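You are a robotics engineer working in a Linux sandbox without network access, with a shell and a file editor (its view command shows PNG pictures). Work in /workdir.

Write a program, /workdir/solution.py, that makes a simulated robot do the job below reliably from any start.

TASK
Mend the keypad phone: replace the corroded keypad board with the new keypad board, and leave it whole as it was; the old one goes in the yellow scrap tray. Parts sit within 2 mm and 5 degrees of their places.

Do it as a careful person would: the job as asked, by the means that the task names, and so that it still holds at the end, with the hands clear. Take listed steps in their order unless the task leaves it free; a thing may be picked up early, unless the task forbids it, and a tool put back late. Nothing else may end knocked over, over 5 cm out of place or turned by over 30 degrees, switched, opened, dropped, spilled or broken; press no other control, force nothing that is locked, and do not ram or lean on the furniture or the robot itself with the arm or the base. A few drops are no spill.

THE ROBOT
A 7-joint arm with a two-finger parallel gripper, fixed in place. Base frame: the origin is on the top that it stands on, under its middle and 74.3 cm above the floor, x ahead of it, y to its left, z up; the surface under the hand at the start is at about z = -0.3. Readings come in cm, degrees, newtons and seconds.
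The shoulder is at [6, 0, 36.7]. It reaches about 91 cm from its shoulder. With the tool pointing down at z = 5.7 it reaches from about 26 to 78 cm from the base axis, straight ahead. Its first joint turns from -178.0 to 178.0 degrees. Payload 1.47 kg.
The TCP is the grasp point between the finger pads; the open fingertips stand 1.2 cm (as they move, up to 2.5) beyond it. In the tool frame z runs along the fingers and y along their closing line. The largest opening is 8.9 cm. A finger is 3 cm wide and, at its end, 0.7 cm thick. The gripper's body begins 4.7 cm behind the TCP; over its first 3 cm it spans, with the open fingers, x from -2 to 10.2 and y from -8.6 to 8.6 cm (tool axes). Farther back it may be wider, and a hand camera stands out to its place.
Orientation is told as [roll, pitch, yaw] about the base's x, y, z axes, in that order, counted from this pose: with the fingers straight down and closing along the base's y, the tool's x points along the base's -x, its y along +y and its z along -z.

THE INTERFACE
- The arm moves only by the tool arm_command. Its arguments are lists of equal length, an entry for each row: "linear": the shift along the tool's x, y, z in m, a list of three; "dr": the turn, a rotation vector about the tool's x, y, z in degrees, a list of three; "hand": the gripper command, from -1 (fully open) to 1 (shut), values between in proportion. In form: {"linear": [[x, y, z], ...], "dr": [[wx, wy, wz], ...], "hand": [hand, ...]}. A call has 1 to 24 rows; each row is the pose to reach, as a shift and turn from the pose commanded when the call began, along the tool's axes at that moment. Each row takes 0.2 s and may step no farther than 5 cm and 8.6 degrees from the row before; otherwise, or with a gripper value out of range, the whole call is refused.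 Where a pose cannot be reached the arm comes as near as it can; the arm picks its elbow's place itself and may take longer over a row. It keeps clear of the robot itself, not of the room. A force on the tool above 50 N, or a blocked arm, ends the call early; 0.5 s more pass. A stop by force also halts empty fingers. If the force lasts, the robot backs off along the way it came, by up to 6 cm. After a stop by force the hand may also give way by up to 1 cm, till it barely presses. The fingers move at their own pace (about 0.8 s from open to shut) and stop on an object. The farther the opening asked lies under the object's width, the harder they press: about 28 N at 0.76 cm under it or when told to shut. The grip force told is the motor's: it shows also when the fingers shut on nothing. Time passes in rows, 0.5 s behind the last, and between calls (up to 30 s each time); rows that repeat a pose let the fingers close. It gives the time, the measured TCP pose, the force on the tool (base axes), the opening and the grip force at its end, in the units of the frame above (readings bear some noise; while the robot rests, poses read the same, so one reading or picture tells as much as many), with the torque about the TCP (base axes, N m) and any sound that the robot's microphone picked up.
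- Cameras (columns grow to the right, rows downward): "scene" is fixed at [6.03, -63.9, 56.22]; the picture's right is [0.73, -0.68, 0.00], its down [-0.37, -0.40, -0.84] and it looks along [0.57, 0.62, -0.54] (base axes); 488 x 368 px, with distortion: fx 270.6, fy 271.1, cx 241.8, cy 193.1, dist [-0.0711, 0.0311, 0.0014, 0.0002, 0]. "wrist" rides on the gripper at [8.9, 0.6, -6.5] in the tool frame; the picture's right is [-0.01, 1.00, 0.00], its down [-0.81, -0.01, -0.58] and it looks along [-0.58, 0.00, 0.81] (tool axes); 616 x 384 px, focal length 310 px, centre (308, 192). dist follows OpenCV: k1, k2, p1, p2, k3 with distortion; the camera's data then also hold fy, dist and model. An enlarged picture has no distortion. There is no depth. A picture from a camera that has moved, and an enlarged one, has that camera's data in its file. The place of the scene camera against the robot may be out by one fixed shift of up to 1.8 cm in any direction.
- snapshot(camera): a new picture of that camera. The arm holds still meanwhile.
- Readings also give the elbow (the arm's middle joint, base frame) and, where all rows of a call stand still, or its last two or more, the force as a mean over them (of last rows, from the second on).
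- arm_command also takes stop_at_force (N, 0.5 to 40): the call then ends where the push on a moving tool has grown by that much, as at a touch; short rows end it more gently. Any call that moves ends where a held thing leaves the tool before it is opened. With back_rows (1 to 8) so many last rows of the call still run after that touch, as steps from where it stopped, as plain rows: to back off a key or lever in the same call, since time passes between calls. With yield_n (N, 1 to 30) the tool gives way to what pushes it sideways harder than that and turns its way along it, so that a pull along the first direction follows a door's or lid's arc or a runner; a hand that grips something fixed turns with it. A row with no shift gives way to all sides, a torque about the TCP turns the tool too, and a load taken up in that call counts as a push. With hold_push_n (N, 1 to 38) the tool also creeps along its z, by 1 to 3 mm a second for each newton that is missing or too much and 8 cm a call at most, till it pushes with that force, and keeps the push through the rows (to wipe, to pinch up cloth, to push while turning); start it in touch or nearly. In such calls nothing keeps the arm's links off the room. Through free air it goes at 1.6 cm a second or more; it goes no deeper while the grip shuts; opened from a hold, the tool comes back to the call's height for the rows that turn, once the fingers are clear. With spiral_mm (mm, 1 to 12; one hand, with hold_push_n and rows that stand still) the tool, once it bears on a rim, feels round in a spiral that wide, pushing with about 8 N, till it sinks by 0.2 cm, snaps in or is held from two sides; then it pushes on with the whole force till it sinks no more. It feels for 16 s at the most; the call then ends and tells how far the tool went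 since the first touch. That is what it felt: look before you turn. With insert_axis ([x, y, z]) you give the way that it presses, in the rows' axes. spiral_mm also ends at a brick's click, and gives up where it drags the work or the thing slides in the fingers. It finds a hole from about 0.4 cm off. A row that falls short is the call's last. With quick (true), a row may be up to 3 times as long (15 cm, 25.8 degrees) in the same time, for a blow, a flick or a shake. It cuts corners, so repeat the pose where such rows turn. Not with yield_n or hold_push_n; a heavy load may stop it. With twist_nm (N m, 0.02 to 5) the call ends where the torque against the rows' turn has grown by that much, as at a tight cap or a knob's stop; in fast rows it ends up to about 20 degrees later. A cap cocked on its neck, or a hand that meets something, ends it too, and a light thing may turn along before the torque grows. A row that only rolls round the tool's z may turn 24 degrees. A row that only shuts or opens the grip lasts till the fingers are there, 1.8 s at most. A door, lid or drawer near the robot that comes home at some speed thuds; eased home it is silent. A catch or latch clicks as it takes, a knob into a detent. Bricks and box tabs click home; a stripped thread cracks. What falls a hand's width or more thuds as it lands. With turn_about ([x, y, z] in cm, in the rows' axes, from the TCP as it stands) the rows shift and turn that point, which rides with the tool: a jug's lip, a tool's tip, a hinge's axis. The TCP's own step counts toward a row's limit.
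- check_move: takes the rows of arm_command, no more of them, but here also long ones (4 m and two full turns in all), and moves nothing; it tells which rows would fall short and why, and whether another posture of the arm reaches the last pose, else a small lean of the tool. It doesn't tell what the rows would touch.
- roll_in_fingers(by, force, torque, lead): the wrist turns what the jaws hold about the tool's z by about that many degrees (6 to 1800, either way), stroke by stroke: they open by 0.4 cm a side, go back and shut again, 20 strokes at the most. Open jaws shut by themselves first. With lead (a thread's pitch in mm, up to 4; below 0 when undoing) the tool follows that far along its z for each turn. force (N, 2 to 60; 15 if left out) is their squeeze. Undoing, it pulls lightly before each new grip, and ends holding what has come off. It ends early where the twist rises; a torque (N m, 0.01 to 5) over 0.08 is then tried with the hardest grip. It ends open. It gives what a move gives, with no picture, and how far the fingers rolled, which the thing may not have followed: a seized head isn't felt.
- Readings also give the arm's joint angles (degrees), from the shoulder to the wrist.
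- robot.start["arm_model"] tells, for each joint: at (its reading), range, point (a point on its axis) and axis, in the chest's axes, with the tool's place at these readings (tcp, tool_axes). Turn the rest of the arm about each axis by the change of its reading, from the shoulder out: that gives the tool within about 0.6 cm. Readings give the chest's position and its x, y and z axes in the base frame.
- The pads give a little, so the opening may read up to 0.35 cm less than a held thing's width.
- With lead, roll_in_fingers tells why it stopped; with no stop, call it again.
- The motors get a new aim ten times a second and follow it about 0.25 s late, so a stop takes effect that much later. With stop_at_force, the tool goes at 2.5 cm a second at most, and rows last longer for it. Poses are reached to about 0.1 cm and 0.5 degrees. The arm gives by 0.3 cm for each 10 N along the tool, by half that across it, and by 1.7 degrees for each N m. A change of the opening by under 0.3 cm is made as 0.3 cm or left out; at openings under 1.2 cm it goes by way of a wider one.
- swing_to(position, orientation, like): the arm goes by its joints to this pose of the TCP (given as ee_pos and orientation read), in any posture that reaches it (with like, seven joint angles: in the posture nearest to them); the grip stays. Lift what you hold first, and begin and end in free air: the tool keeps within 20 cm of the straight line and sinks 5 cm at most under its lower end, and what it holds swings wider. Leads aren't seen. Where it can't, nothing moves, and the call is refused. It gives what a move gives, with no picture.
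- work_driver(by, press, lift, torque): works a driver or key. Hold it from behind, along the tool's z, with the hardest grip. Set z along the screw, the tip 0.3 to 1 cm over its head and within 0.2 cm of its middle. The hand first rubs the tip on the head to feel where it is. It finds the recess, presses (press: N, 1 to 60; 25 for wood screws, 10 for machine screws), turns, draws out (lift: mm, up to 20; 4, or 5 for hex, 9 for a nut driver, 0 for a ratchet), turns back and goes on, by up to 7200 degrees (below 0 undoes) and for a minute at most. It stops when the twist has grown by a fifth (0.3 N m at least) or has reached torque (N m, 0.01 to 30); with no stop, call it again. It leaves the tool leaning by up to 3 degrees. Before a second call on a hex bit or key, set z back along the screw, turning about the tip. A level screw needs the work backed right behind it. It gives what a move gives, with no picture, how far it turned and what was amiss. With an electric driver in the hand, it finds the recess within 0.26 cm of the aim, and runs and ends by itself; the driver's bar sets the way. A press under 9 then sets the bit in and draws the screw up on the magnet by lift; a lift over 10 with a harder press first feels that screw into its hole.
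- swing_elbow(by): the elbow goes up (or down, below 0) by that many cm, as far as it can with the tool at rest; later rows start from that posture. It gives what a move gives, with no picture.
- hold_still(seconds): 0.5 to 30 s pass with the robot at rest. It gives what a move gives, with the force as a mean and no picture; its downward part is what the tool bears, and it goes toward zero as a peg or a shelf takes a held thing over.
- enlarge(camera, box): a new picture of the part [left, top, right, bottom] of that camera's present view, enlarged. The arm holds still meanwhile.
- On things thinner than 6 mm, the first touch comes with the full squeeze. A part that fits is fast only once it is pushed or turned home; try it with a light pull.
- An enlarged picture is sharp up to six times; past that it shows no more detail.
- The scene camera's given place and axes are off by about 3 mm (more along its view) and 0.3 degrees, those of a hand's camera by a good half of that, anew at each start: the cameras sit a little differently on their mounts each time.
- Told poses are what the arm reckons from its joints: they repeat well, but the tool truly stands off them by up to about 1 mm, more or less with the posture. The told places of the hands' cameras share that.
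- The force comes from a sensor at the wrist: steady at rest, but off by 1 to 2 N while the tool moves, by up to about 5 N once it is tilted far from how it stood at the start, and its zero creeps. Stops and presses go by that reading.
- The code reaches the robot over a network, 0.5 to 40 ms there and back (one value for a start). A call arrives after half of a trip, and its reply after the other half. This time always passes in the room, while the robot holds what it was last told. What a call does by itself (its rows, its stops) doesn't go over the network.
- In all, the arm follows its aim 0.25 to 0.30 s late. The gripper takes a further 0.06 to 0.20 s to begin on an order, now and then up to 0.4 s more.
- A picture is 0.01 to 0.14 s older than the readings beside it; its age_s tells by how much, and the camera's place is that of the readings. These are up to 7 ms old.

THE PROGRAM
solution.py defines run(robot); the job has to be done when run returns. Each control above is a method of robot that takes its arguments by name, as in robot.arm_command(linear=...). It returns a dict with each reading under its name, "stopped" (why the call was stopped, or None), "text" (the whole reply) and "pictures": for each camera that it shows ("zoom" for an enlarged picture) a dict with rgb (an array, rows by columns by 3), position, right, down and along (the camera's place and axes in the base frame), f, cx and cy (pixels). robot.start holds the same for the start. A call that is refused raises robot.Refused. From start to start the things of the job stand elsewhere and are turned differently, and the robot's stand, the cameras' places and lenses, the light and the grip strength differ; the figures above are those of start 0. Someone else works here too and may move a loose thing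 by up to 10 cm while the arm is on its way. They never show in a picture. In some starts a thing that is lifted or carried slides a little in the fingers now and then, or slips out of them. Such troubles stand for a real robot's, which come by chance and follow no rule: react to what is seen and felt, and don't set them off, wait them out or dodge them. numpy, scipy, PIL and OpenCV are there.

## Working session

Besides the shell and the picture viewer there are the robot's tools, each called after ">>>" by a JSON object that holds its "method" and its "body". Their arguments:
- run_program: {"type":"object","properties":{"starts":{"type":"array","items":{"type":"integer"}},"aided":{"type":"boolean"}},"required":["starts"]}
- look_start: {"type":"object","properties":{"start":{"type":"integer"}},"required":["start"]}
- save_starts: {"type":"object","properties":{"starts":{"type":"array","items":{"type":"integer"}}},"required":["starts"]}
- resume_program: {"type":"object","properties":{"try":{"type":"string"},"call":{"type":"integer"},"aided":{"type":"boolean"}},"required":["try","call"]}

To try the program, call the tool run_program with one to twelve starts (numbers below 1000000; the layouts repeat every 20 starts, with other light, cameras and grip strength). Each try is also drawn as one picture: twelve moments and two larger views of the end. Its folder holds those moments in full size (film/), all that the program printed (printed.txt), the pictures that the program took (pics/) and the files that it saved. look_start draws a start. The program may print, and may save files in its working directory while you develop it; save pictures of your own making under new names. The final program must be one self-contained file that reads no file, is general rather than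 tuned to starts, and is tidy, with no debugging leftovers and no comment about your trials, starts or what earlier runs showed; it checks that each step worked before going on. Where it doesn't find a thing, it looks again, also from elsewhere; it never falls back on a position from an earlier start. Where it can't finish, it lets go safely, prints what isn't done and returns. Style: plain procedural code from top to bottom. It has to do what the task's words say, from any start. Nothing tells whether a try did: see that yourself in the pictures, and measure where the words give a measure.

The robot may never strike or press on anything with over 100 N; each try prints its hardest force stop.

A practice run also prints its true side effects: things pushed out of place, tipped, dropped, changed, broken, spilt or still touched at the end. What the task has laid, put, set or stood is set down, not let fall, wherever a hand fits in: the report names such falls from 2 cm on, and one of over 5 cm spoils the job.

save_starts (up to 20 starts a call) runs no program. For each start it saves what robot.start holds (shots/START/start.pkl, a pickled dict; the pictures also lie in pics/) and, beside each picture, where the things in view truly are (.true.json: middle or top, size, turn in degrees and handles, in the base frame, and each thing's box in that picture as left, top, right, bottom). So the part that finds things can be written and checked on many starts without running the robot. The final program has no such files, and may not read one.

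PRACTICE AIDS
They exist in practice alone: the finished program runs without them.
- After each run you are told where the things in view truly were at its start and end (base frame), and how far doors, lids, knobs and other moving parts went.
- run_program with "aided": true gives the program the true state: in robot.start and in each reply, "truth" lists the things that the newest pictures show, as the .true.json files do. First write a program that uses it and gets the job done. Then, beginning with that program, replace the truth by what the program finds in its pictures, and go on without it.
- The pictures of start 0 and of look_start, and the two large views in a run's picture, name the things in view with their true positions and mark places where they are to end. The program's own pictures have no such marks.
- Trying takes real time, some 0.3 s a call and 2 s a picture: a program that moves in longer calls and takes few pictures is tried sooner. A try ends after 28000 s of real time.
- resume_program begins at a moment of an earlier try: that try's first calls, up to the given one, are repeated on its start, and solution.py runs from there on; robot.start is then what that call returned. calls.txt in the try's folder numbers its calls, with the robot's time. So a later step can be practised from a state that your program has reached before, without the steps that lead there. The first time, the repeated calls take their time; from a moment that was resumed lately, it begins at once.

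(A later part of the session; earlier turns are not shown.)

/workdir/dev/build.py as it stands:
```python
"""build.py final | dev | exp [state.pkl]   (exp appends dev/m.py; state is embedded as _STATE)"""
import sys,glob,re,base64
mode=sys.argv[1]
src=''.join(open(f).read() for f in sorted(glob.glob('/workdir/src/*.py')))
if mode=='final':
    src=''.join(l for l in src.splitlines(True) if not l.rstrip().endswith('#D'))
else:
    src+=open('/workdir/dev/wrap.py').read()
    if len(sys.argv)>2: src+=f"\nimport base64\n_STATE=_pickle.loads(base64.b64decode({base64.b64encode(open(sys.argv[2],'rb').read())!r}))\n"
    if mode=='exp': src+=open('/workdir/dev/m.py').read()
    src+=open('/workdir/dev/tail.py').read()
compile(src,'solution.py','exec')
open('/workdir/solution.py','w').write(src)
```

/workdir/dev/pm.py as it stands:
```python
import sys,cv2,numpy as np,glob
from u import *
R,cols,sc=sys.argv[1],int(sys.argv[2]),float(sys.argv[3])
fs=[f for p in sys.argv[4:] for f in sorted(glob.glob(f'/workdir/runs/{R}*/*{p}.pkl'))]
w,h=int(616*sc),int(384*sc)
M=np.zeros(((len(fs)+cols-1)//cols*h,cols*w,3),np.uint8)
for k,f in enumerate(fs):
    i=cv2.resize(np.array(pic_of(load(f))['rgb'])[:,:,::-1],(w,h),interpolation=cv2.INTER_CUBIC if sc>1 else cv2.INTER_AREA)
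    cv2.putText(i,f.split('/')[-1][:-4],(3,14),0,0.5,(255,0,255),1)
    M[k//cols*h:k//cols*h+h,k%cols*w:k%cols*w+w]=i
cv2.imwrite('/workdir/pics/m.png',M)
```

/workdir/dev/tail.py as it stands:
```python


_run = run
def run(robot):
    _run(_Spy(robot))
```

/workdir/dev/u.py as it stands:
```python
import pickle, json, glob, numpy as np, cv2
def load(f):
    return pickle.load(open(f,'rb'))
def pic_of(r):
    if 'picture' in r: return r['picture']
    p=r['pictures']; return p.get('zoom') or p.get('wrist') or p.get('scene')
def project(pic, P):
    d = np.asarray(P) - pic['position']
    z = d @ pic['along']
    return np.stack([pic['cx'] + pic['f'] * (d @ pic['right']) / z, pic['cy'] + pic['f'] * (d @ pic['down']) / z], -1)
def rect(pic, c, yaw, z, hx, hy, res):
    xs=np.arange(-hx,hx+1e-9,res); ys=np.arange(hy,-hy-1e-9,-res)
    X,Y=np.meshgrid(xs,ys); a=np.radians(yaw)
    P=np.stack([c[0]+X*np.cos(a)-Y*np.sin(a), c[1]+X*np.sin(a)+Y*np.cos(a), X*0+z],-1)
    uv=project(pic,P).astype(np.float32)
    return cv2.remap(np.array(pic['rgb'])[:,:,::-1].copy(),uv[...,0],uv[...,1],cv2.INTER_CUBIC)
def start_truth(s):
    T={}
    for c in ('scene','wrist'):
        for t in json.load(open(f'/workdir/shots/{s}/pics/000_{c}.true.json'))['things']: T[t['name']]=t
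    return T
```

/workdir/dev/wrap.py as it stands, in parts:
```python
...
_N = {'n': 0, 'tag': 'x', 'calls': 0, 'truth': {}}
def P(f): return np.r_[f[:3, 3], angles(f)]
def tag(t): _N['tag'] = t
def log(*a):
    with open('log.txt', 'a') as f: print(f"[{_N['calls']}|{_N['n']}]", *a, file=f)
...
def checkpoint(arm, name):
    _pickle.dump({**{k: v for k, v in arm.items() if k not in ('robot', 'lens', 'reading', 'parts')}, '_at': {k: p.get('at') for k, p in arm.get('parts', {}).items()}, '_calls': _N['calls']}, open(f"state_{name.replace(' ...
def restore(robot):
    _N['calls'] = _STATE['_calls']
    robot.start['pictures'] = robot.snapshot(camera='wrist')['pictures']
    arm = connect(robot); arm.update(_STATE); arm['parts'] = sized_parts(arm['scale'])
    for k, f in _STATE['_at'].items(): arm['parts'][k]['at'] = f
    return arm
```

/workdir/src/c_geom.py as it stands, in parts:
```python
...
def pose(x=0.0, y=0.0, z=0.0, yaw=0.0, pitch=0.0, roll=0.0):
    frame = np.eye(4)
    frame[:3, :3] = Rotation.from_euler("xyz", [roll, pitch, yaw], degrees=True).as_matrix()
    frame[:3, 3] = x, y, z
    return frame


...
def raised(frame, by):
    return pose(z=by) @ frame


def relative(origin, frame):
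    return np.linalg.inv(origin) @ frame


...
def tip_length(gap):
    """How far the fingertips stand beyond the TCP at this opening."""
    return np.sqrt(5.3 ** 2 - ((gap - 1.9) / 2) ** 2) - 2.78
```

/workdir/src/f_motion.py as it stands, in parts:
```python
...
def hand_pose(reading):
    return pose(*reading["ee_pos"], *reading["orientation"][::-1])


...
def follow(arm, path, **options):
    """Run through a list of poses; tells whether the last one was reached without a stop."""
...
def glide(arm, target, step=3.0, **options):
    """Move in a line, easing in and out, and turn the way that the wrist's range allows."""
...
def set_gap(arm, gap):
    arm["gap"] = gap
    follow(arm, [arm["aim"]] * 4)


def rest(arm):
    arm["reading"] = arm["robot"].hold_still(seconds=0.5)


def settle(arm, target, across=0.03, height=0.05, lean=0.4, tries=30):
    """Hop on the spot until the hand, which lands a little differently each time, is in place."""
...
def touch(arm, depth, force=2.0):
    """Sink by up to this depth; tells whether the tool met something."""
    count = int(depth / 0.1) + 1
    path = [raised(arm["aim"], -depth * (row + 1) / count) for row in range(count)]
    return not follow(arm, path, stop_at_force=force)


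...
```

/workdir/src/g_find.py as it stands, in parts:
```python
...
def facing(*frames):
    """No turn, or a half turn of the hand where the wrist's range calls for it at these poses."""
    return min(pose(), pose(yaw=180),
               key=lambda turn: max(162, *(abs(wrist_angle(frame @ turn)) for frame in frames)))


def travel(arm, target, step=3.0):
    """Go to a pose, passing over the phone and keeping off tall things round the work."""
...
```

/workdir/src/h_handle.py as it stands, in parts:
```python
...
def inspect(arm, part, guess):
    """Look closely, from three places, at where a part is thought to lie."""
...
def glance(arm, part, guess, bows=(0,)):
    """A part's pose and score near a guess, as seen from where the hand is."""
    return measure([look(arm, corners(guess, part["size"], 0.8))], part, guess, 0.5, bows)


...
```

```bash
cd /workdir && bash dev/L 030_start7 '\] [0-9][bcd] |TRUE|rehe' | cut -c1-130; cd dev; python pm.py 030_start7 4 0.6 '_0[a-d]*1_z' '_1[a-d]*1_z'
```

```text
[171|1] rehearsed 3 3.909 3.89
[186|6] 0b [48.99, 9.84, 4.63] [.0, -.1, -131.5] F [.0, -.5, 1.7] gap 3.93 grip .4 []
[191|8] 0c [48.99, 9.83, 4.7] [.0, -.1, -131.5] F [.0, -.3, .5] gap 3.89 grip .1 []
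[196|10] 0d [49.02, 9.81, 4.92] [.0, -.1, -131.5] F [.0, -.2, .4] gap 3.89 grip .0 []
[196|10] TRUE white dome sheet [49.0, 9.8, 2.3] [4.8, 4.0, .1] -131.0 0 [2.2, 2.3]
[204|10] rehearsed 1 3.909 3.89
[225|15] 1b [48.99, 9.87, 4.63] [.2, .0, -131.9] F [.4, -.4, 3.3] gap 3.93 grip 1.4 []
[230|17] 1c [48.95, 9.85, 4.75] [.0, .0, -131.9] F [-.1, -.2, .5] gap 3.89 grip .0 []
[235|19] 1d [48.96, 9.85, 4.93] [.0, .0, -131.9] F [-.2, -.5, .4] gap 3.89 grip .1 []
[235|19] TRUE white dome sheet [48.9, 9.8, 2.3] [4.8, 4.0, .1] -132.0 0 [2.2, 2.3]
[243|19] rehearsed 1 3.909 3.89
[260|24] 2b [48.97, 9.82, 4.62] [.1, .0, -131.4] F [.4, -.5, 2.3] gap 3.93 grip .8 []
[265|26] 2c [48.96, 9.8, 4.71] [.0, .0, -131.4] F [-.1, .0, .8] gap 3.89 grip .1 []
[270|28] 2d [48.98, 9.83, 4.9] [.0, .0, -131.4] F [-.1, .0, .5] gap 3.89 grip .0 []
[270|28] TRUE white dome sheet [49.0, 9.8, 2.3] [4.8, 4.0, .1] -132.0 0 [2.2, 2.3]
[284|28] rehearsed 3 3.909 3.89
[297|33] 3b [49.02, 9.85, 4.68] [.1, .0, -131.4] F [.3, -.7, 3.4] gap 3.89 grip .2 []
[302|35] 3c [48.94, 9.85, 4.68] [.0, .0, -131.4] F [.2, -.5, .9] gap 3.89 grip .3 []
[307|37] 3d [48.91, 9.84, 4.87] [.0, .0, -131.4] F [-.1, -.4, .6] gap 3.89 grip .0 []
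[307|37] TRUE white dome sheet [49.0, 9.8, 2.3] [4.8, 4.0, .1] -132.0 0 [2.2, 2.3]
[315|37] rehearsed 1 3.909 3.89
[330|42] 4b [49.0, 9.85, 4.65] [.1, .0, -131.9] F [.9, -.1, 2.7] gap 3.89 grip 1.1 []
[335|44] 4c [48.99, 9.84, 4.72] [.0, .0, -131.9] F [.0, -.3, .6] gap 3.89 grip .0 []
[340|46] 4d [48.98, 9.85, 4.93] [.0, .0, -131.9] F [.1, -.3, .5] gap 3.89 grip .1 []
[340|46] TRUE white dome sheet [48.9, 9.8, 2.3] [4.8, 4.0, .1] -132.0 0 [2.2, 2.3]
[348|46] rehearsed 1 3.909 3.89
[365|51] 5b [48.99, 9.86, 4.65] [.2, .0, -131.4] F [.3, -.6, 3.4] gap 3.89 grip .6 []
[370|53] 5c [48.97, 9.85, 4.74] [.0, .0, -131.4] F [.1, -.1, .7] gap 3.89 grip .0 []
[375|55] 5d [48.97, 9.84, 4.95] [.0, .0, -131.4] F [.2, -.1, 1.1] gap 3.89 grip .0 []
[375|55] TRUE white dome sheet [49.0, 9.8, 2.3] [4.8, 4.0, .1] -132.0 0 [2.2, 2.3]
```

View /workdir/pics/m.png

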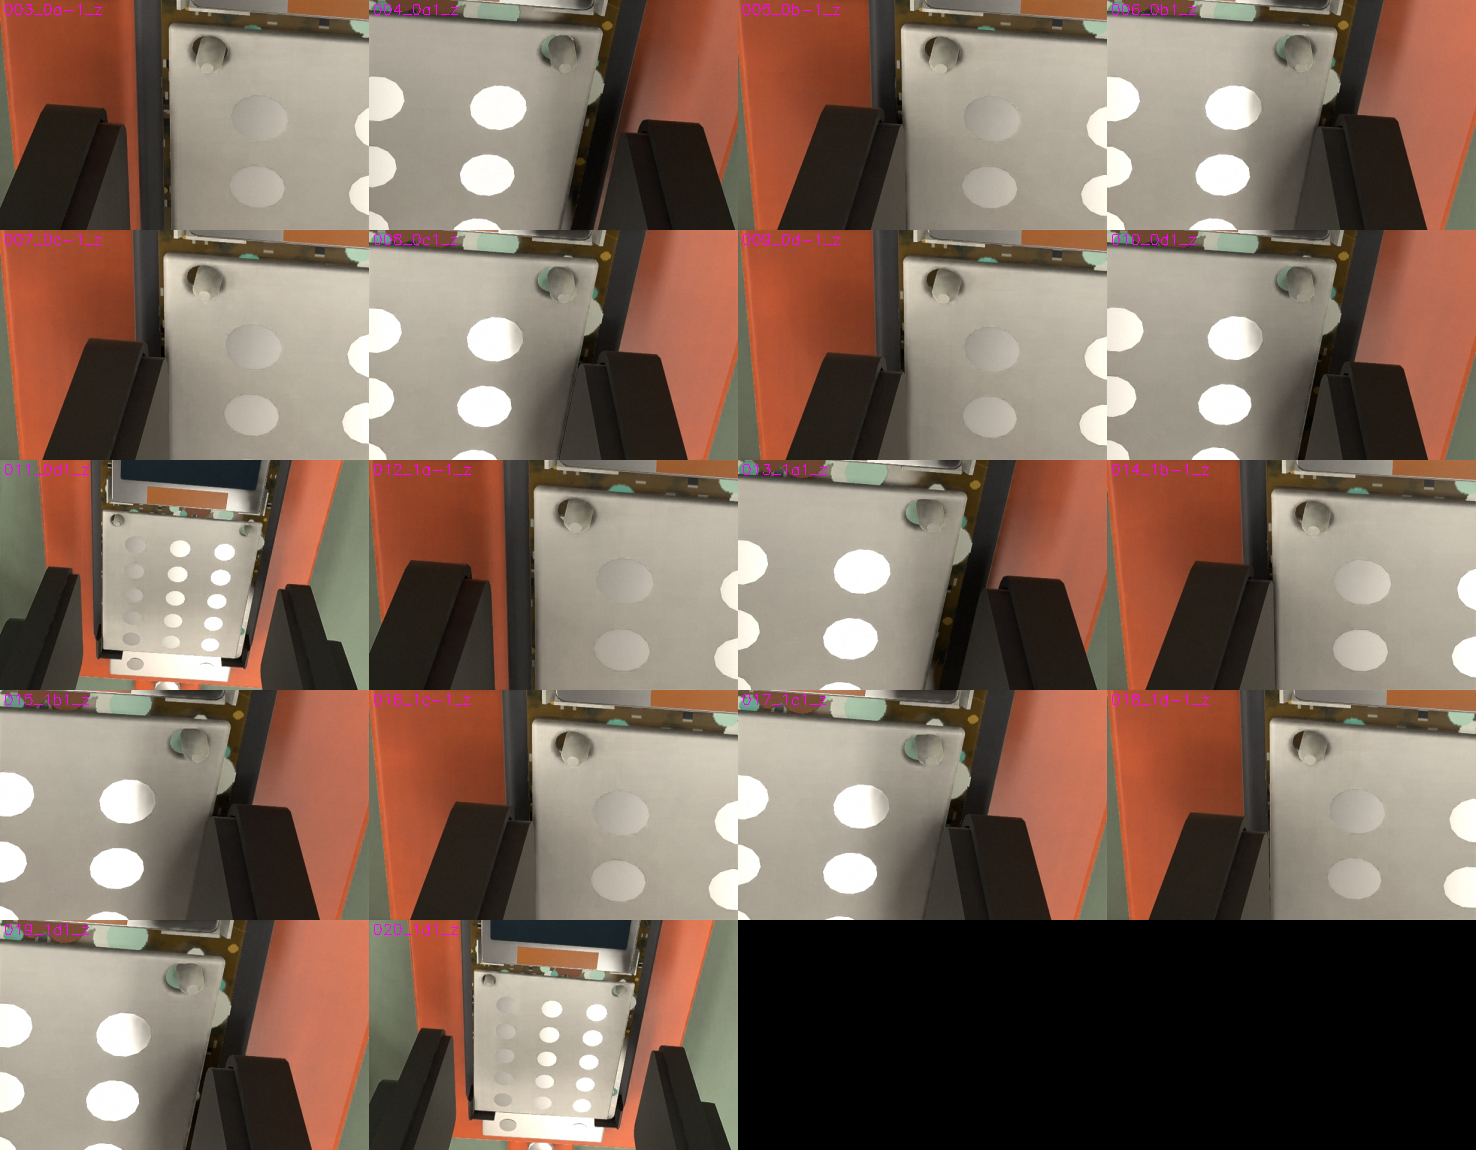

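```bash
cd /workdir && cat > dev/m.py <<'E'

def run(robot):
    arm = restore(robot)
    pad = arm['parts']['keymat']['at'] @ pose(7.5); turn = facing(pad)
    travel(arm, raised(pad, 5)); set_gap(arm, 4.6); g = arm['reading']['finger_gap']; T = tip_length(g)
    log('gap', g)
    for side in (1, -1):
      for u in np.r_[np.arange(1.6, 1.0, -.04), .9, .8, .7, .5]:
        hand = pad @ pose(0, side * (u - g / 2), T)
        settle(arm, raised(hand, .3), .02, .05, .2)
        glide(arm, raised(hand, -.25), .1); r = arm['reading']
        m = P(relative(pad, hand_pose(r)))
        log('PROF', side, round(u, 2), round(side * m[1] + g / 2, 3), round(m[2] - T, 3), pad[:3, :3].T @ r['ft_force'], r['finger_gap'])
        glide(arm, raised(hand, .3), .3)
    glide(arm, raised(hand, 3), .3)
E
python dev/build.py exp runs/029_start7/state_exp_*.st
```

```text
(no output)
```

>>> {"method": "resume_program", "body": {"try": "029_start7", "call": 155}}

```text
start 7: the program ran to its end; ended at 620 s after 366 calls; force stops 0; side effects: none; picture: runs/031_start7/film.png
truly, at the start (base frame, cm): new keypad board middle [39.9, -6.3, 1.0], turned -127.0 degrees; rubber keymat middle [49.1, 9.8, 2.6], turned -132.0 degrees; red front shell middle [51.0, 11.9, 2.3], turned -132.0 degrees; yellow scrap tray top [34.5, 15.0, 0.0], turned 180.0 degrees; yellow scrap tray middle [34.5, 15.0, 0.8], turned 180.0 degrees; circuit board mat middle [42.9, -8.5, 0.2], turned -127.0 degrees; spare parts mat middle [64.4, 25.5, 0.2], turned -132.0 degrees; keypad phone leaflet middle [72.0, -6.0, 13.6], turned -131.0 degrees
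truly, at the end (base frame, cm): new keypad board middle [39.9, -6.3, 1.0], turned -127.0 degrees; oblong earpiece middle [54.2, 15.6, 2.4], turned -132.0 degrees; small display middle [52.4, 13.5, 2.4], turned -132.0 degrees; white dome sheet middle [49.0, 9.8, 2.3], turned -132.0 degrees; rubber keymat middle [66.3, 28.3, 1.1], turned -132.0 degrees; red front shell middle [70.0, 20.4, 1.3], turned -131.0 degrees; corroded keypad board middle [51.0, 12.0, 2.4], turned -132.0 degrees; yellow scrap tray top [34.5, 15.0, 0.0], turned 180.0 degrees; spare parts mat middle [64.3, 25.5, 0.2], turned -132.0 degrees; camera bezel middle [73.7, 36.6, 0.9], turned -132.0 degrees; copper heat plate middle [78.3, 32.2, 0.9], turned -132.0 degrees; narrow cover plate middle [81.3, 35.5, 0.9], turned -132.0 degrees; loudspeaker box middle [77.1, 40.4, 1.0], turned -132.0 degrees; small parts mat middle [77.3, 40.0, 0.2], turned -132.0 degrees; link ribbon middle [86.0, 32.3, 1.0], turned -132.0 degrees; keypad phone leaflet middle [72.0, -6.0, 13.6], turned -131.0 degrees
```

```bash
cd /workdir && bash dev/L 031_start7 | sed 's/.*PROF//'
```

```text
[161|1] gap 4.55
 1 1.6 1.622 -.252 [.066 -.075 .4] 4.55
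 1 1.56 1.55 -.332 [.366 .19 .3] 4.55
 1 1.52 1.48 -.262 [.225 .198 .4] 4.55
 1 1.48 1.494 -.292 [.15 .132 .4] 4.55
 1 1.44 1.434 -.202 [.009 .141 .2] 4.55
 1 1.4 1.433 -.212 [.207 -.084 .6] 4.55
 1 1.36 1.367 -.272 [.234 .34 .8] 4.55
 1 1.32 1.357 -.272 [.168 .415 .9] 4.55
 1 1.28 1.317 -.182 [.15 .132 .7] 4.55
 1 1.24 1.303 -.202 [.534 .604 2.2] 4.55
 1 1.2 1.241 -.162 [.176 .556 1.5] 4.55
 1 1.16 1.189 -.102 [1.261 -.221 3.2] 4.55
 1 1.12 1.241 -.092 [2.426 .273 4.7] 4.59
 1 1.08 1.177 -.102 [1.91 -.049 4.1] 4.59
 1 1.04 1.09 -.062 [1.751 -.322 4.1] 4.59
 1 1.0 1.064 -.062 [.631 -.11 3.9] 4.59
 1 .9 .951 -.082 [1.478 -.163 4.5] 4.59
 1 .8 .848 -.082 [2.907 .031 4.8] 4.59
 1 .7 .725 -.072 [1.985 .018 4.5] 4.59
 1 .5 .534 -.072 [1.91 -.049 4.5] 4.55
 -1 1.6 1.575 -.222 [-.057 .216 1.] 4.55
 -1 1.56 1.59 -.212 [.009 .141 .7] 4.55
 -1 1.52 1.537 -.222 [.256 -.441 1.8] 4.55
 -1 1.48 1.437 -.092 [.988 -.062 3.4] 4.55
 -1 1.44 1.401 -.092 [1.826 -.256 5.1] 4.59
 -1 1.4 1.362 -.062 [2.241 -.424 4.9] 4.59
 -1 1.36 1.319 -.052 [2.108 -.274 4.1] 4.59
 -1 1.32 1.306 -.052 [2.249 -.282 4.6] 4.59
 -1 1.28 1.247 -.052 [2.399 -.15 5.1] 4.59
 -1 1.24 1.233 -.042 [2.532 -.3 4.8] 4.59
 -1 1.2 1.201 -.052 [2.382 -.432 4.9] 4.59
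 -1 1.16 1.12 -.062 [2.399 -.15 5.] 4.59
 -1 1.12 1.078 -.052 [2.474 -.084 5.2] 4.59
 -1 1.08 1.034 -.042 [2.126 .009 4.9] 4.59
 -1 1.04 1.058 -.062 [2.183 -.207 4.8] 4.59
 -1 1.0 .994 -.072 [1.892 -.331 5.2] 4.59
 -1 .9 .878 -.062 [2.439 -.648 5.1] 4.59
 -1 .8 .837 -.022 [1.526 -.521 5.] 4.59
 -1 .7 .704 -.032 [2.241 -.424 4.8] 4.59
 -1 .5 .496 -.052 [1.469 -.304 4.9] 4.59
```

```bash
cd /workdir && cat > dev/m.py <<'E'

_transfer = transfer
def transfer(arm, name, target, tolerance):
    if name == 'dome sheet':
        checkpoint(arm, 'exp'); experiment(arm); raise RuntimeError('over')
    _transfer(arm, name, target, tolerance)

def experiment(arm):
    rng = np.random.default_rng(int(arm['scale']*1e6))
    part = arm['parts']['dome sheet']; tag('exp')
    seat = part['at']; turn = facing(seat)
    log('EXP scale', arm['scale'])
    for k in range(40):
        sq = rng.uniform(0.02, .2); depth = rng.choice([.15, .3, .5]); air = rng.choice([0, 1]); wig = rng.choice([0, 1]); x = rng.choice([0, .35])
        wide, narrow = part['width'] + .6, part['width'] - sq
        hand = seat @ pose(x, 0, tip_length(part['width'])) @ turn
        travel(arm, raised(hand, 1.0))
        set_gap(arm, 8.9 - rng.uniform(0, 1)); set_gap(arm, wide); set_gap(arm, narrow); free = arm['reading']['finger_gap']
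        if air:
            settle(arm, raised(hand, .2), .02, .05, .2)
        else:
            set_gap(arm, wide); settle(arm, raised(hand, -.02), .02, .02, .2); set_gap(arm, narrow)
        glide(arm, raised(hand, -depth), .1)
        if wig:
            a = arm['aim']; follow(arm, [a @ pose(0, y, 0, w) for y, w in [(.08, 0), (.08, 0), (-.08, 0), (-.08, 0), (0, .6), (0, .6), (0, -.6), (0, -.6), (0, 0)]])
        r1 = arm['reading']
        glide(arm, raised(hand, 0.3), .1); r2 = arm['reading']
        d, q = glance(arm, part, seat); T = _N['truth']
        D = T['white dome sheet']['foot_top_z']; B = T['corroded keypad board']['foot_top_z']
        log('EXP', x, air, wig, depth, round(part['width'] - free, 3), round(part['width'] - r1['finger_gap'], 3), round(part['width'] - r2['finger_gap'], 3), round(r1['ee_pos'][2] - hand[2, 3], 3), r1['ft_force'][2], r1['grasp_force'], r2['grasp_force'], *P(relative(seat, d))[[1, 3]].round(2), *(np.r_[D, B[0] + .12] - seat[2,3]).round(1), 'OK' if D[0] - seat[2,3] > .17 else '')
        if D[1] - seat[2, 3] > .25:
            glide(arm, raised(hand, .02), .2)
        set_gap(arm, wide)
        if D[0] < seat[2, 3] - .6: break
E
python dev/build.py exp
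```

```text
(no output)
```

>>> {"method": "run_program", "body": {"starts": [3,4,7,16], "aided": true}}

```text
start 3: the program ran to its end; ended at 628 s after 484 calls; force stops 1, the hardest at 54 N; side effects: none; picture: runs/032_start3/film.png
truly, at the start (base frame, cm): new keypad board middle [35.0, 3.2, 1.0], turned -128.0 degrees; rubber keymat middle [44.7, 19.8, 2.4], turned -129.0 degrees; red front shell middle [46.4, 21.9, 2.0], turned -129.0 degrees; yellow scrap tray top [26.1, 23.4, -0.1], turned -117.0 degrees; yellow scrap tray middle [26.1, 23.4, 0.6], turned -117.0 degrees; spare parts mat middle [59.1, 36.1, 0.1], turned -129.0 degrees; vibration motor middle [61.1, 55.7, 1.0], turned -129.0 degrees
truly, at the end (base frame, cm): new keypad board middle [35.0, 3.2, 1.0], turned -128.0 degrees; oblong earpiece middle [49.2, 25.4, 2.2], turned -128.0 degrees; small display middle [47.6, 23.4, 2.2], turned -129.0 degrees; white dome sheet middle [44.0, 26.4, 0.5], turned -39.0 degrees; rubber keymat middle [60.9, 39.1, 0.9], turned -129.0 degrees; red front shell middle [65.2, 31.1, 1.1], turned -129.0 degrees; corroded keypad board middle [46.4, 21.9, 2.1], turned -129.0 degrees; yellow scrap tray top [26.1, 23.4, -0.1], turned -117.0 degrees; yellow scrap tray middle [26.1, 23.4, 0.6], turned -117.0 degrees; circuit board mat middle [38.0, 0.9, 0.2], turned -128.0 degrees; keypad phone leaflet middle [67.7, 4.7, 13.1], turned -129.0 degrees; spare parts mat middle [59.1, 36.1, 0.1], turned -129.0 degrees
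Not done: over.

start 4: the program ran to its end; ended at 1186 s after 891 calls; force stops 0; side effects: none; picture: runs/032_start4/film.png
truly, at the start (base frame, cm): new keypad board middle [68.7, 28.7, 0.9], turned -1.0 degrees; rubber keymat middle [48.3, 24.7, 2.4], turned -1.0 degrees; red front shell middle [45.6, 24.7, 2.1], turned -1.0 degrees; yellow scrap tray top [60.2, 16.4, 0.0], turned 10.0 degrees; yellow scrap tray middle [60.2, 16.4, 0.6], turned 10.0 degrees
truly, at the end (base frame, cm): new keypad board middle [68.7, 28.7, 0.9], turned -1.0 degrees; oblong earpiece middle [41.2, 24.8, 2.2], turned -1.0 degrees; small display middle [43.7, 24.7, 2.2], turned -1.0 degrees; white dome sheet middle [48.2, 24.6, 2.1], turned -1.0 degrees; rubber keymat middle [23.0, 25.7, 1.0], turned -1.0 degrees; red front shell middle [26.9, 34.0, 1.2], turned -1.0 degrees; corroded keypad board middle [45.6, 24.7, 2.1], turned -1.0 degrees; yellow scrap tray top [60.2, 16.4, 0.0], turned 10.0 degrees; yellow scrap tray middle [60.2, 16.4, 0.6], turned 10.0 degrees; spare parts mat middle [26.7, 26.1, 0.2], turned -1.0 degrees; keypad phone leaflet middle [48.0, 52.2, 12.0], turned -1.0 degrees; circuit board mat middle [68.8, 32.4, 0.2], turned -1.0 degrees
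Not done: over.

start 7: the program ran to its end; ended at 599 s after 454 calls; force stops 0; side effects: none; picture: runs/032_start7/film.png
truly, at the start (base frame, cm): new keypad board middle [39.9, -6.3, 1.0], turned -127.0 degrees; rubber keymat middle [49.1, 9.8, 2.6], turned -132.0 degrees; red front shell middle [51.0, 11.9, 2.3], turned -132.0 degrees; yellow scrap tray top [34.5, 15.0, 0.0], turned 180.0 degrees; yellow scrap tray middle [34.5, 15.0, 0.8], turned 180.0 degrees; circuit board mat middle [42.9, -8.5, 0.2], turned -127.0 degrees; spare parts mat middle [64.4, 25.5, 0.2], turned -132.0 degrees; keypad phone leaflet middle [72.0, -6.0, 13.6], turned -131.0 degrees
truly, at the end (base frame, cm): new keypad board middle [39.9, -6.3, 1.0], turned -127.0 degrees; oblong earpiece middle [54.2, 15.6, 2.4], turned -132.0 degrees; small display middle [52.3, 13.5, 2.4], turned -132.0 degrees; white dome sheet middle [53.2, 7.5, 1.0], turned 166.0 degrees; rubber keymat middle [66.4, 28.3, 1.1], turned -132.0 degrees; red front shell middle [70.0, 20.3, 1.3], turned -132.0 degrees; corroded keypad board middle [51.0, 12.0, 2.4], turned -132.0 degrees; yellow scrap tray top [34.5, 15.0, 0.0], turned 180.0 degrees; yellow scrap tray middle [34.5, 15.0, 0.8], turned 180.0 degrees; circuit board mat middle [42.9, -8.5, 0.2], turned -127.0 degrees; keypad phone leaflet middle [72.0, -6.0, 13.6], turned -131.0 degrees; spare parts mat middle [64.4, 25.5, 0.2], turned -132.0 degrees; camera bezel middle [73.7, 36.6, 0.9], turned -132.0 degrees; copper heat plate middle [78.3, 32.2, 0.9], turned -132.0 degrees
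Not done: over.

start 16: the program ran to its end; ended at 1454 s after 1095 calls; force stops 0; side effects: none; picture: runs/032_start16/film.png
truly, at the start (base frame, cm): new keypad board middle [72.5, -22.7, 0.8], turned -40.0 degrees; rubber keymat middle [60.1, -14.1, 2.2], turned -44.0 degrees; red front shell middle [58.2, -12.3, 1.9], turned -44.0 degrees; yellow scrap tray top [61.2, -33.5, -0.2], turned -42.0 degrees
truly, at the end (base frame, cm): new keypad board middle [72.5, -22.7, 0.8], turned -40.0 degrees; oblong earpiece middle [54.0, -10.0, 2.1], turned -44.0 degrees; small display middle [56.7, -11.0, 2.0], turned -44.0 degrees; white dome sheet middle [60.1, -14.2, 1.9], turned -45.0 degrees; rubber keymat middle [42.3, 3.6, 0.9], turned -43.0 degrees; red front shell middle [49.9, 6.6, 1.1], turned -43.0 degrees; corroded keypad board middle [58.1, -12.3, 2.0], turned -44.0 degrees; yellow scrap tray top [61.2, -33.5, -0.2], turned -42.0 degrees; circuit board mat middle [74.8, -20.0, 0.0], turned -40.0 degrees; yellow scrap tray middle [61.2, -33.5, 0.5], turned -42.0 degrees; keypad phone leaflet middle [79.5, 4.6, 13.3], turned -45.0 degrees; spare parts mat middle [45.1, 1.5, 0.0], turned -44.0 degrees; camera bezel middle [34.8, 10.8, 0.6], turned -44.0 degrees; copper heat plate middle [39.2, 15.0, 0.6], turned -44.0 degrees
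Not done: over.
```

```bash
cd /workdir; for s in 3 4 7 16; do echo == $s; bash dev/L 032_start$s 'EXP' | sed 's/.*EXP//'; done
```

```text
== 3
 scale .966346895985953
 .0 1 0 .15 .222 .192 .222 .087 4.0 .5 .1 .06 -.55 .1 .2 .1 
 .0 0 1 .3 .102 .072 .102 -.023 6.3 1.1 .1 .02 .26 .1 .2 .1 
 .0 1 1 .3 .102 .072 .102 -.013 5.9 1.9 .1 -.09 -.46 .1 .2 .1 
 .35 0 1 .5 .162 -.408 -.408 .027 13.3 16.9 16.3 -.06 -.32 .1 .2 .1 
 .35 1 1 .5 .162 .312 .312 .207 23.0 5.8 5.9 -.06 -.32 .1 .2 .1 
 .35 1 1 .5 .102 .102 .102 .137 -.2 .1 .0 .03 .11 .1 .2 .1 
 .0 0 1 .15 .192 .102 .162 .097 3.9 .9 .1 -.09 -.86 .1 .2 .1 
 .35 0 1 .15 .072 -.408 -.408 -.003 5.1 16.0 16.1 -.1 -.85 .1 .2 .1 
 .0 0 1 .5 .162 .072 .162 -.023 11.4 1.5 .0 -.04 -.01 .1 .2 .1 
 .0 1 0 .5 .192 .042 .192 .037 13.1 3.3 .0 -.24 -.55 .1 1.7 .1 
 .0 0 1 .5 .072 -.018 .072 -.063 11.0 1.9 .1 -.06 .12 .1 .2 .1 
 .0 0 1 .15 .162 .102 .162 .027 5.3 1.1 .1 -.08 -.79 .1 .2 .1 
 .0 1 1 .5 .222 -.048 -.168 -.013 9.4 1.6 17.8 -.45 -.02 .7 .9 .7 OK
 .35 1 0 .3 .192 .162 .192 .097 8.1 1.3 .5 -.01 .95 .1 .2 .1 
 .35 0 0 .15 .102 .102 .192 .017 4.5 2.1 .0 .02 .16 -2.3 -.4 .1 
== 4
 scale .9507687056814575
 .35 0 1 .3 .013 -.387 -.387 -.003 7.2 16.9 16.5 .06 -.4 -.0 .1 -.0 
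 .0 1 1 .15 .093 .063 .093 -.043 3.4 1.4 .0 -.04 -.24 -.0 .1 -.0 
 .35 1 1 .5 .093 .063 .163 .147 16.0 3.5 .1 -.05 -.29 -.0 .1 -.0 
 .35 1 0 .5 .063 .013 -.137 .137 16.0 17.2 6.6 -.07 -.24 -.0 .1 -.0 
 .0 0 1 .3 .063 .013 .063 -.043 4.7 1.4 .1 -.02 -.48 -.0 .1 -.0 
 .35 1 1 .15 .213 .133 .213 .067 13.7 1.5 .1 .01 -.66 -.0 .2 -.0 
 .35 0 1 .5 .093 -.467 -.467 -.073 13.7 21.5 21.6 -.04 -.4 -.0 .1 -.0 
 .35 0 1 .5 .013 -.437 -.387 -.013 13.2 16.1 16.1 -.07 -.4 -.0 .1 -.0 
 .0 1 0 .15 .013 -.037 .013 -.023 4.7 .7 .0 .01 -.05 -.0 .1 -.0 
 .35 1 1 .15 .163 .093 .163 .197 8.9 1.9 .1 .03 -.17 -.0 .1 -.0 
 .0 1 1 .15 .213 .163 .213 .057 4.4 1.3 .1 .0 -.08 -.0 .1 -.0 
 .35 1 1 .3 .013 .013 .063 .167 11.1 1.4 .1 .01 -.08 -.0 .1 -.0 
 .35 1 0 .5 .063 .363 .063 .207 16.4 15.6 .0 -.01 -.05 -.0 .1 -.0 
 .35 1 1 .15 .093 .063 .093 .187 9.4 1.8 .3 -.01 -.16 -.0 .1 -.0 
 .35 1 1 .15 .213 .133 .213 .187 12.3 1.5 .1 -.01 -.15 -.0 .1 -.0 
 .35 0 0 .15 .163 -.437 -.437 -.023 3.3 21.9 22.1 .01 -.07 -.0 .1 -.0 
 .0 1 0 .3 .133 .093 .133 .027 6.8 1.0 .0 -.03 -.17 -.0 .1 -.0 
 .35 1 0 .15 .063 -.037 .063 .187 9.9 1.9 .0 -.03 -.14 -.0 .1 -.0 
 .35 0 1 .3 .093 -.437 -.437 -.033 7.6 16.6 16.8 -.03 -.08 -.0 .1 -.0 
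 .0 1 0 .5 .133 .063 .133 -.023 11.7 2.5 .1 .01 -.1 -.0 .1 -.0 
 .0 0 0 .5 .133 .063 .133 -.023 12.1 1.8 .1 -.01 -.22 -.0 .1 -.0 
 .35 1 0 .3 .133 .093 .163 .057 10.2 .4 .1 -.09 -1.05 -.0 .1 -.0 
 .35 0 0 .5 .213 -.437 -.437 -.033 12.1 21.8 22.0 -.08 -.98 -.0 .1 -.0 
 .35 1 1 .3 .163 .133 .163 .187 11.9 1.3 .1 -.11 -1.05 -.0 .1 -.0 
 .0 0 1 .15 .133 .093 .093 .027 4.5 .4 .0 .04 1.01 -.0 .1 -.0 
 .0 1 1 .15 .133 .093 .133 .047 4.1 .9 .1 -.02 .11 -.0 .1 -.0 
 .35 1 1 .5 .013 -.117 .013 -.083 9.3 2.5 .1 -.07 -.46 -.0 .1 -.0 
 .35 0 1 .15 .163 -.387 -.387 .007 5.9 17.0 16.2 -.1 -.49 -.0 .1 -.0 
 .0 0 1 .3 .013 .013 .013 -.253 1.2 .1 .2 .01 -.25 -.0 .1 -.0 
 .35 1 1 .15 .133 .093 .133 .197 9.0 .9 .1 .01 -.28 -.0 .1 -.0 
 .0 1 1 .5 .063 -.037 .063 -.083 9.4 2.0 .2 -.15 -4.52 -.1 .8 -.1 
 .35 1 1 .5 .163 .343 .363 .177 17.9 11.1 10.3 .01 -.24 -.0 .1 -.0 
 .35 0 1 .5 .013 -.387 -.387 -.013 13.7 16.4 16.9 .01 -.16 -.0 .1 -.0 
 .0 1 1 .15 .213 .163 .213 .067 5.3 .9 .1 -.03 .12 -.0 .1 -.0 
 .0 1 0 .5 .213 .133 .213 .047 11.2 1.7 .0 -.02 -.23 -.0 .1 -.0 
 .0 1 1 .5 .133 .063 .133 .007 10.8 2.0 .1 -.09 -.69 -.0 .1 -.0 
 .35 0 1 .3 .133 -.387 -.387 .007 8.2 16.9 16.7 -.07 -.75 -.0 .1 -.0 
 .0 1 0 .5 .163 .133 .163 .027 11.3 1.7 .0 -.1 -.74 -.0 .1 -.0 
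 .0 1 1 .15 .013 .013 .013 -.003 5.2 .6 .1 -.01 -.58 -.0 .1 -.0 
 .0 1 1 .5 .163 .093 .163 .007 11.7 2.1 .0 -.05 -.06 -.0 .1 -.0 
== 7
 scale 1.0471604250335917
 .0 0 0 .15 .179 .149 .179 .041 5.6 .9 .1 -.07 .21 -.0 .1 -.0 
 .0 0 1 .5 .049 -.011 .049 -.089 9.8 2.2 .0 -.11 -.27 -.0 .1 -.0 
 .35 1 1 .5 .019 -.051 .019 -.049 9.3 1.5 .0 -.02 -1.56 -.0 .2 -.0 
 .35 1 0 .15 .089 .049 .089 .051 5.2 .2 .0 -.06 -.84 -.0 .2 -.0 
 .0 0 1 .3 .049 .019 .049 -.069 6.1 .3 .0 -.12 -.94 -.0 .1 -.0 
 .35 0 0 .3 .049 .019 .049 -.039 7.7 .4 .0 -.03 .13 -.0 .1 -.0 
 .35 1 1 .5 .089 .149 .179 -.189 8.0 1.5 .3 -.33 -9.7 -.1 1.0 -.1 
 .0 0 0 .15 .019 .019 .019 -.059 3.0 .2 .0 -.01 .07 -.0 .1 -.0 
 .35 0 0 .15 .149 .019 .019 .031 5.4 .4 .8 -.12 -.53 -.0 .6 -.1 
 .0 1 0 .15 .249 .219 .249 .071 5.3 1.1 .1 -.05 -.69 -.0 .1 -.0 
 .0 1 1 .5 .049 -.011 .049 -.079 8.9 .8 .0 -.01 -.07 -.0 .2 -.0 
 .35 0 0 .3 .049 .019 .049 -.059 5.0 .6 .0 -.04 .32 -.0 .1 -.0 
 .35 0 0 .5 .149 .149 .149 -.419 2.3 .0 .2 .45 5.62 -.1 1.4 -.2 
 .0 0 1 .3 .049 .019 .049 -.019 5.7 1.3 .2 -.25 3.57 -.2 1.0 -.0 
 .0 1 1 .5 .049 -.011 .049 -.079 11.8 2.7 .1 -.05 -.06 -2.6 .2 -.0 
== 16
 scale .9654959132570785
 .0 1 1 .3 .149 .119 .149 .057 4.7 .7 .4 -.27 -8.28 .1 1.6 -.0 
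 .0 1 1 .3 .209 .179 .209 .087 6.7 1.0 .0 -.09 -.89 -.0 .1 -.0 
 .35 1 1 .15 .019 -.011 -.011 .187 7.0 1.1 .4 -.09 -.97 -.0 .1 -.0 
 .0 0 1 .15 .149 .119 .119 .087 5.5 .2 .1 -.12 -.85 -.0 .1 -.0 
 .35 1 1 .5 .019 -.011 .119 -.203 10.2 1.1 .1 -.13 -.48 -.1 .8 -.1 
 .35 1 1 .3 .149 .149 .149 .057 6.9 .3 .5 -.09 -1.13 -.0 .1 -.0 
 .35 0 1 .15 .179 -.391 -.391 .007 4.9 27.4 27.5 -.09 -1.18 -.0 .1 -.0 
 .35 1 0 .15 .089 -.011 .089 .097 10.1 1.8 .1 -.1 -1.27 -.0 .1 -.0 
 .0 1 1 .3 .089 .089 .089 -.253 -.1 .2 .0 -.11 -.77 -.0 .2 -.0 
 .0 0 0 .3 -.011 -.041 -.011 -.083 3.4 .7 .0 .03 -.1 -.0 .1 -.0 
 .35 0 1 .5 .119 -.461 -.461 -.033 11.1 27.7 27.7 -.0 -.18 -.0 .1 -.0 
 .35 1 1 .5 .119 -.011 .119 .167 14.8 2.7 .1 .01 -.18 -.0 .1 -.0 
 .35 1 0 .15 .019 -.041 .019 .197 8.5 2.0 .0 .03 -.05 -.0 .1 -.0 
 .0 0 0 .5 .149 .119 .149 -.023 10.5 1.8 .0 -.03 -.18 -.0 .1 -.0 
 .0 1 0 .5 .089 .019 .089 -.053 6.7 1.3 .0 -.04 .02 -.0 .1 -.0 
 .0 1 1 .3 .089 .019 .089 -.043 5.2 1.2 .0 -.05 -.03 -.0 .1 -.0 
 .35 0 0 .3 .089 -.391 -.391 .007 6.3 22.1 22.0 -.06 -.01 -.0 .1 -.0 
 .35 1 0 .5 .089 -.041 .089 .207 15.0 3.1 .0 -.04 -.02 -.0 .1 -.0 
 .35 1 0 .5 .089 .089 .089 .207 13.4 27.2 .0 -.01 .01 -.0 .1 -.0 
 .0 1 1 .15 .209 .179 .209 .067 3.7 1.4 .1 -.08 -.1 -.0 .1 -.0 
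 .35 0 0 .15 .019 -.391 -.391 -.003 3.4 22.5 22.2 -.09 -.15 -.0 .1 -.0 
 .0 0 1 .15 .149 .179 .179 .067 4.5 .2 .1 -.11 -.87 -.0 .1 -.0 
 .0 1 0 .5 .149 .089 .149 -.193 7.7 1.7 .3 -.15 .11 -.1 .9 -.1 
 .0 0 1 .15 .149 .149 .179 .077 4.5 .3 .0 .08 .28 -.0 .1 -.0 
 .35 1 1 .15 .089 -.011 -.011 .187 11.4 1.9 1.6 .05 .22 -.0 .1 -.0 
 .35 1 0 .15 .149 .119 .179 .167 13.4 2.4 .2 -.05 -.54 -.0 .2 -.0 
 .35 0 0 .5 .179 -.461 -.461 -.033 8.2 27.7 27.2 -.11 -.83 -.0 .1 -.0 
 .35 0 1 .15 .179 -.391 -.391 -.003 2.6 27.3 27.7 -.11 -.77 -.0 .1 -.0 
 .0 1 1 .3 .179 .149 .179 .087 7.2 1.3 .1 -.1 -.7 -.0 .1 -.0 
 .35 0 1 .15 .149 -.461 -.461 -.013 3.2 27.7 27.6 -.11 -.76 -.0 .1 -.0 
 .0 0 1 .3 .019 -.011 .019 -.073 5.3 1.0 .1 -.01 .15 -.0 .1 -.0 
 .0 1 1 .15 .019 -.011 .019 -.043 3.1 .5 .1 -.02 .01 -.0 .1 -.0 
 .0 1 0 .5 .089 .019 .089 -.043 7.0 1.2 .1 -.05 -.07 -.0 .1 -.0 
 .0 0 0 .3 .019 -.011 .019 -.073 5.1 1.2 .1 .01 .0 -.0 .1 -.0 
 .35 1 0 .5 .019 -.011 .089 -.003 9.4 1.7 .1 -.12 -1.03 -.0 .1 -.0 
 .0 1 0 .5 .179 .149 .179 .067 8.9 1.3 .0 -.31 -7.7 -.0 .7 -.0 
 .35 1 0 .5 .149 .119 .149 -.143 10.4 1.2 .1 -.18 -3.98 -.1 1.1 -.2 
 .35 1 1 .15 .149 .179 .209 .117 6.8 .1 .1 -.09 -1.12 -.0 .1 -.0 
 .0 1 0 .3 .019 -.011 .019 .007 5.3 .5 .1 -.06 -1.76 -.0 .2 -.0 
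 .35 1 0 .15 .179 .119 .179 .237 8.7 1.6 .1 -.07 -1.71 -.0 .2 -.0 
```

```bash
cd /workdir && cat > dev/m.py <<'E'

def run(robot):
    arm = restore(robot)
    part = arm['parts']['display']; seat = inspect(arm, part, part['at'])[0]; W = part['width']; top = raised(seat, .35 * arm['scale'])
    for pitch in (0, 12, 30, 45):
        G = lambda g, z: top @ pose(1.5 if not pitch else 0, 0, z, 0, pitch) @ pose(-1.5, 0, tip_length(g))
        travel(arm, G(W, 1.5)); z0 = None
        for sq in (.9, .6, .45, .36, .3, .25, .2, .15, .1, .05):
            glide(arm, G(W, .5), .3)
            set_gap(arm, W + .5); set_gap(arm, W - sq); g = arm['reading']['finger_gap']
            settle(arm, G(g, .25), .02, .05, .3)
            touch(arm, .9, 2); rest(arm); r = arm['reading']; g = r['finger_gap']
            z = r['ee_pos'][2] - G(g, 0)[2, 3]
            log('PROF', pitch, round((W - g) / 2, 3), round(z, 3), r['ft_force'][2], r['grasp_force'])
            if sq == .6: z0 = z
        for depth in (.06, .08, .1, .12, .14, .16, .19, .22):
            glide(arm, G(W, .5), .3); set_gap(arm, W + .5)
            settle(arm, G(W, z0 - depth), .02, .015, .3); za = arm['reading']['ee_pos'][2] - G(W, z0)[2, 3]
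            set_gap(arm, W - .15); r = arm['reading']; zb = r['ee_pos'][2] - G(W, z0)[2, 3]
            glide(arm, G(W, z0 - depth + .18), .1); r2 = arm['reading']
            log('LIFT', pitch, round(za, 3), round(zb, 3), round(W - r['finger_gap'], 3), r['ft_force'][2], r['grasp_force'], r2['grasp_force'])
            glide(arm, G(W, z0 - depth + .03), .1); set_gap(arm, W + .5)
    glide(arm, raised(arm['aim'], 3), .3)
E
python dev/build.py exp runs/029_start7/state_exp_*.st
```

```text
(no output)
```

>>> {"method": "resume_program", "body": {"try": "029_start7", "call": 155}}

```text
start 7: the program ran to its end; ended at 1344 s after 997 calls; force stops 0; side effects: none; picture: runs/033_start7/film.png
truly, at the start (base frame, cm): new keypad board middle [39.9, -6.3, 1.0], turned -127.0 degrees; rubber keymat middle [49.1, 9.8, 2.6], turned -132.0 degrees; red front shell middle [51.0, 11.9, 2.3], turned -132.0 degrees; yellow scrap tray top [34.5, 15.0, 0.0], turned 180.0 degrees; yellow scrap tray middle [34.5, 15.0, 0.8], turned 180.0 degrees; circuit board mat middle [42.9, -8.5, 0.2], turned -127.0 degrees; spare parts mat middle [64.4, 25.5, 0.2], turned -132.0 degrees; keypad phone leaflet middle [72.0, -6.0, 13.6], turned -131.0 degrees
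truly, at the end (base frame, cm): new keypad board middle [39.9, -6.3, 1.0], turned -127.0 degrees; oblong earpiece middle [54.2, 15.5, 2.4], turned -131.0 degrees; small display middle [52.4, 13.5, 2.4], turned -131.0 degrees; white dome sheet middle [45.5, 13.0, 0.8], turned -54.0 degrees; rubber keymat middle [66.3, 28.2, 1.1], turned -131.0 degrees; red front shell middle [70.1, 20.4, 1.3], turned -131.0 degrees; corroded keypad board middle [51.0, 11.9, 2.4], turned -131.0 degrees; yellow scrap tray top [34.5, 15.0, 0.0], turned 180.0 degrees; yellow scrap tray middle [34.5, 15.0, 0.8], turned 180.0 degrees; spare parts mat middle [64.4, 25.5, 0.2], turned -132.0 degrees; circuit board mat middle [42.9, -8.5, 0.2], turned -127.0 degrees; keypad phone leaflet middle [72.0, -6.0, 13.6], turned -131.0 degrees; camera bezel middle [73.7, 36.6, 0.9], turned -132.0 degrees; copper heat plate middle [78.3, 32.2, 0.9], turned -132.0 degrees; narrow cover plate middle [81.3, 35.5, 0.9], turned -132.0 degrees; loudspeaker box middle [77.1, 40.4, 1.0], turned -132.0 degrees
```

```bash
cd /workdir && bash dev/L 033_start7 'PROF|LIFT' | sed 's/^[^ ]* //'
```

```text
PROF 0 .445 -.021 .5 .2
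PROF 0 .295 -.028 .5 .0
PROF 0 .245 -.052 .4 .0
PROF 0 .195 -.047 .6 .1
PROF 0 .145 -.03 .7 .1
PROF 0 .145 -.05 .9 .0
PROF 0 .095 -.084 .9 .1
PROF 0 .095 -.064 1.0 .1
PROF 0 .05 -.107 1.0 .4
PROF 0 .05 -.117 1.4 .0
LIFT 0 -.042 -.042 .19 .7 .2 .0
LIFT 0 -.072 -.072 .19 1.6 .3 .0
LIFT 0 -.102 -.052 .19 2.6 .0 .1
LIFT 0 -.102 -.042 .19 2.5 .0 .0
LIFT 0 -.132 -.042 .19 3.3 .0 .1
LIFT 0 -.172 -.062 .19 3.1 .6 .0
LIFT 0 -.192 -.062 .16 3.6 .5 .2
LIFT 0 -.222 -.212 -.0 .9 17.6 17.0
PROF 12 .46 -.029 1.2 .0
PROF 12 .295 -.025 .8 .2
PROF 12 .26 -.042 .8 .1
PROF 12 .18 -.052 1.4 .9
PROF 12 .015 -.23 .8 14.8
PROF 12 .015 -.09 .6 17.0
PROF 12 .015 -.2 .9 15.3
PROF 12 .015 -.09 .8 26.7
PROF 12 -.0 -.198 .7 2.0
PROF 12 .015 -.15 .8 .0
LIFT 12 -.053 -.053 .13 .7 .0 .1
LIFT 12 -.073 -.073 .13 .6 .0 .0
LIFT 12 -.103 -.083 .13 1.0 .1 .0
LIFT 12 -.133 -.143 .03 .7 1.2 1.3
LIFT 12 -.143 -.143 .03 .5 2.1 2.2
LIFT 12 -.153 -.163 .03 .6 3.1 3.1
LIFT 12 -.193 -.203 -.0 .6 26.8 27.2
LIFT 12 -.223 -.223 -.0 .7 26.9 26.8
PROF 30 .475 -.017 .7 .1
PROF 30 .33 -.047 .6 .0
PROF 30 .21 -.036 .1 .1
PROF 30 .015 -.033 .0 18.2
PROF 30 .18 -.053 .6 .0
PROF 30 -.0 -.191 .3 16.4
PROF 30 -.0 -.181 .6 15.6
PROF 30 -.0 -.081 .3 2.3
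PROF 30 -.0 -.231 .3 1.4
PROF 30 -.0 -.361 .7 .2
LIFT 30 -.064 -.054 .1 .4 1.0 .0
LIFT 30 -.064 -.064 .1 .8 1.0 .0
LIFT 30 -.114 -.114 .03 .4 2.9 .1
LIFT 30 -.124 -.144 -.0 .4 2.9 .1
LIFT 30 -.144 -.134 -.0 .2 27.2 27.0
LIFT 30 -.164 -.184 -.0 .2 17.8 18.0
LIFT 30 -.184 -.194 -.0 .2 26.7 26.6
LIFT 30 -.214 -.184 -.0 .5 17.6 18.0
PROF 45 .46 .002 .3 .0
PROF 45 .295 -.018 .2 .1
PROF 45 .245 -.024 .5 .2
PROF 45 .145 .004 -.1 .2
PROF 45 .165 -.038 .6 .0
PROF 45 .015 -.153 .2 15.7
PROF 45 .015 -.153 .1 17.7
PROF 45 .015 -.163 .2 26.5
PROF 45 -.0 -.161 .1 1.7
PROF 45 -.0 -.161 -.2 .5
LIFT 45 -.063 -.063 .1 .2 .9 .2
LIFT 45 -.093 -.143 -.0 -.2 26.7 .1
LIFT 45 -.103 -.113 -.43 -.1 1.7 .1
LIFT 45 -.123 -.133 -.0 .1 3.0 .0
LIFT 45 -.133 -.153 -.0 .1 27.0 26.7
LIFT 45 -.163 -.183 -.0 -.1 27.1 26.7
LIFT 45 -.193 -.193 -.0 -.3 18.1 18.2
LIFT 45 -.203 -.213 -.0 -.4 18.7 18.2
```

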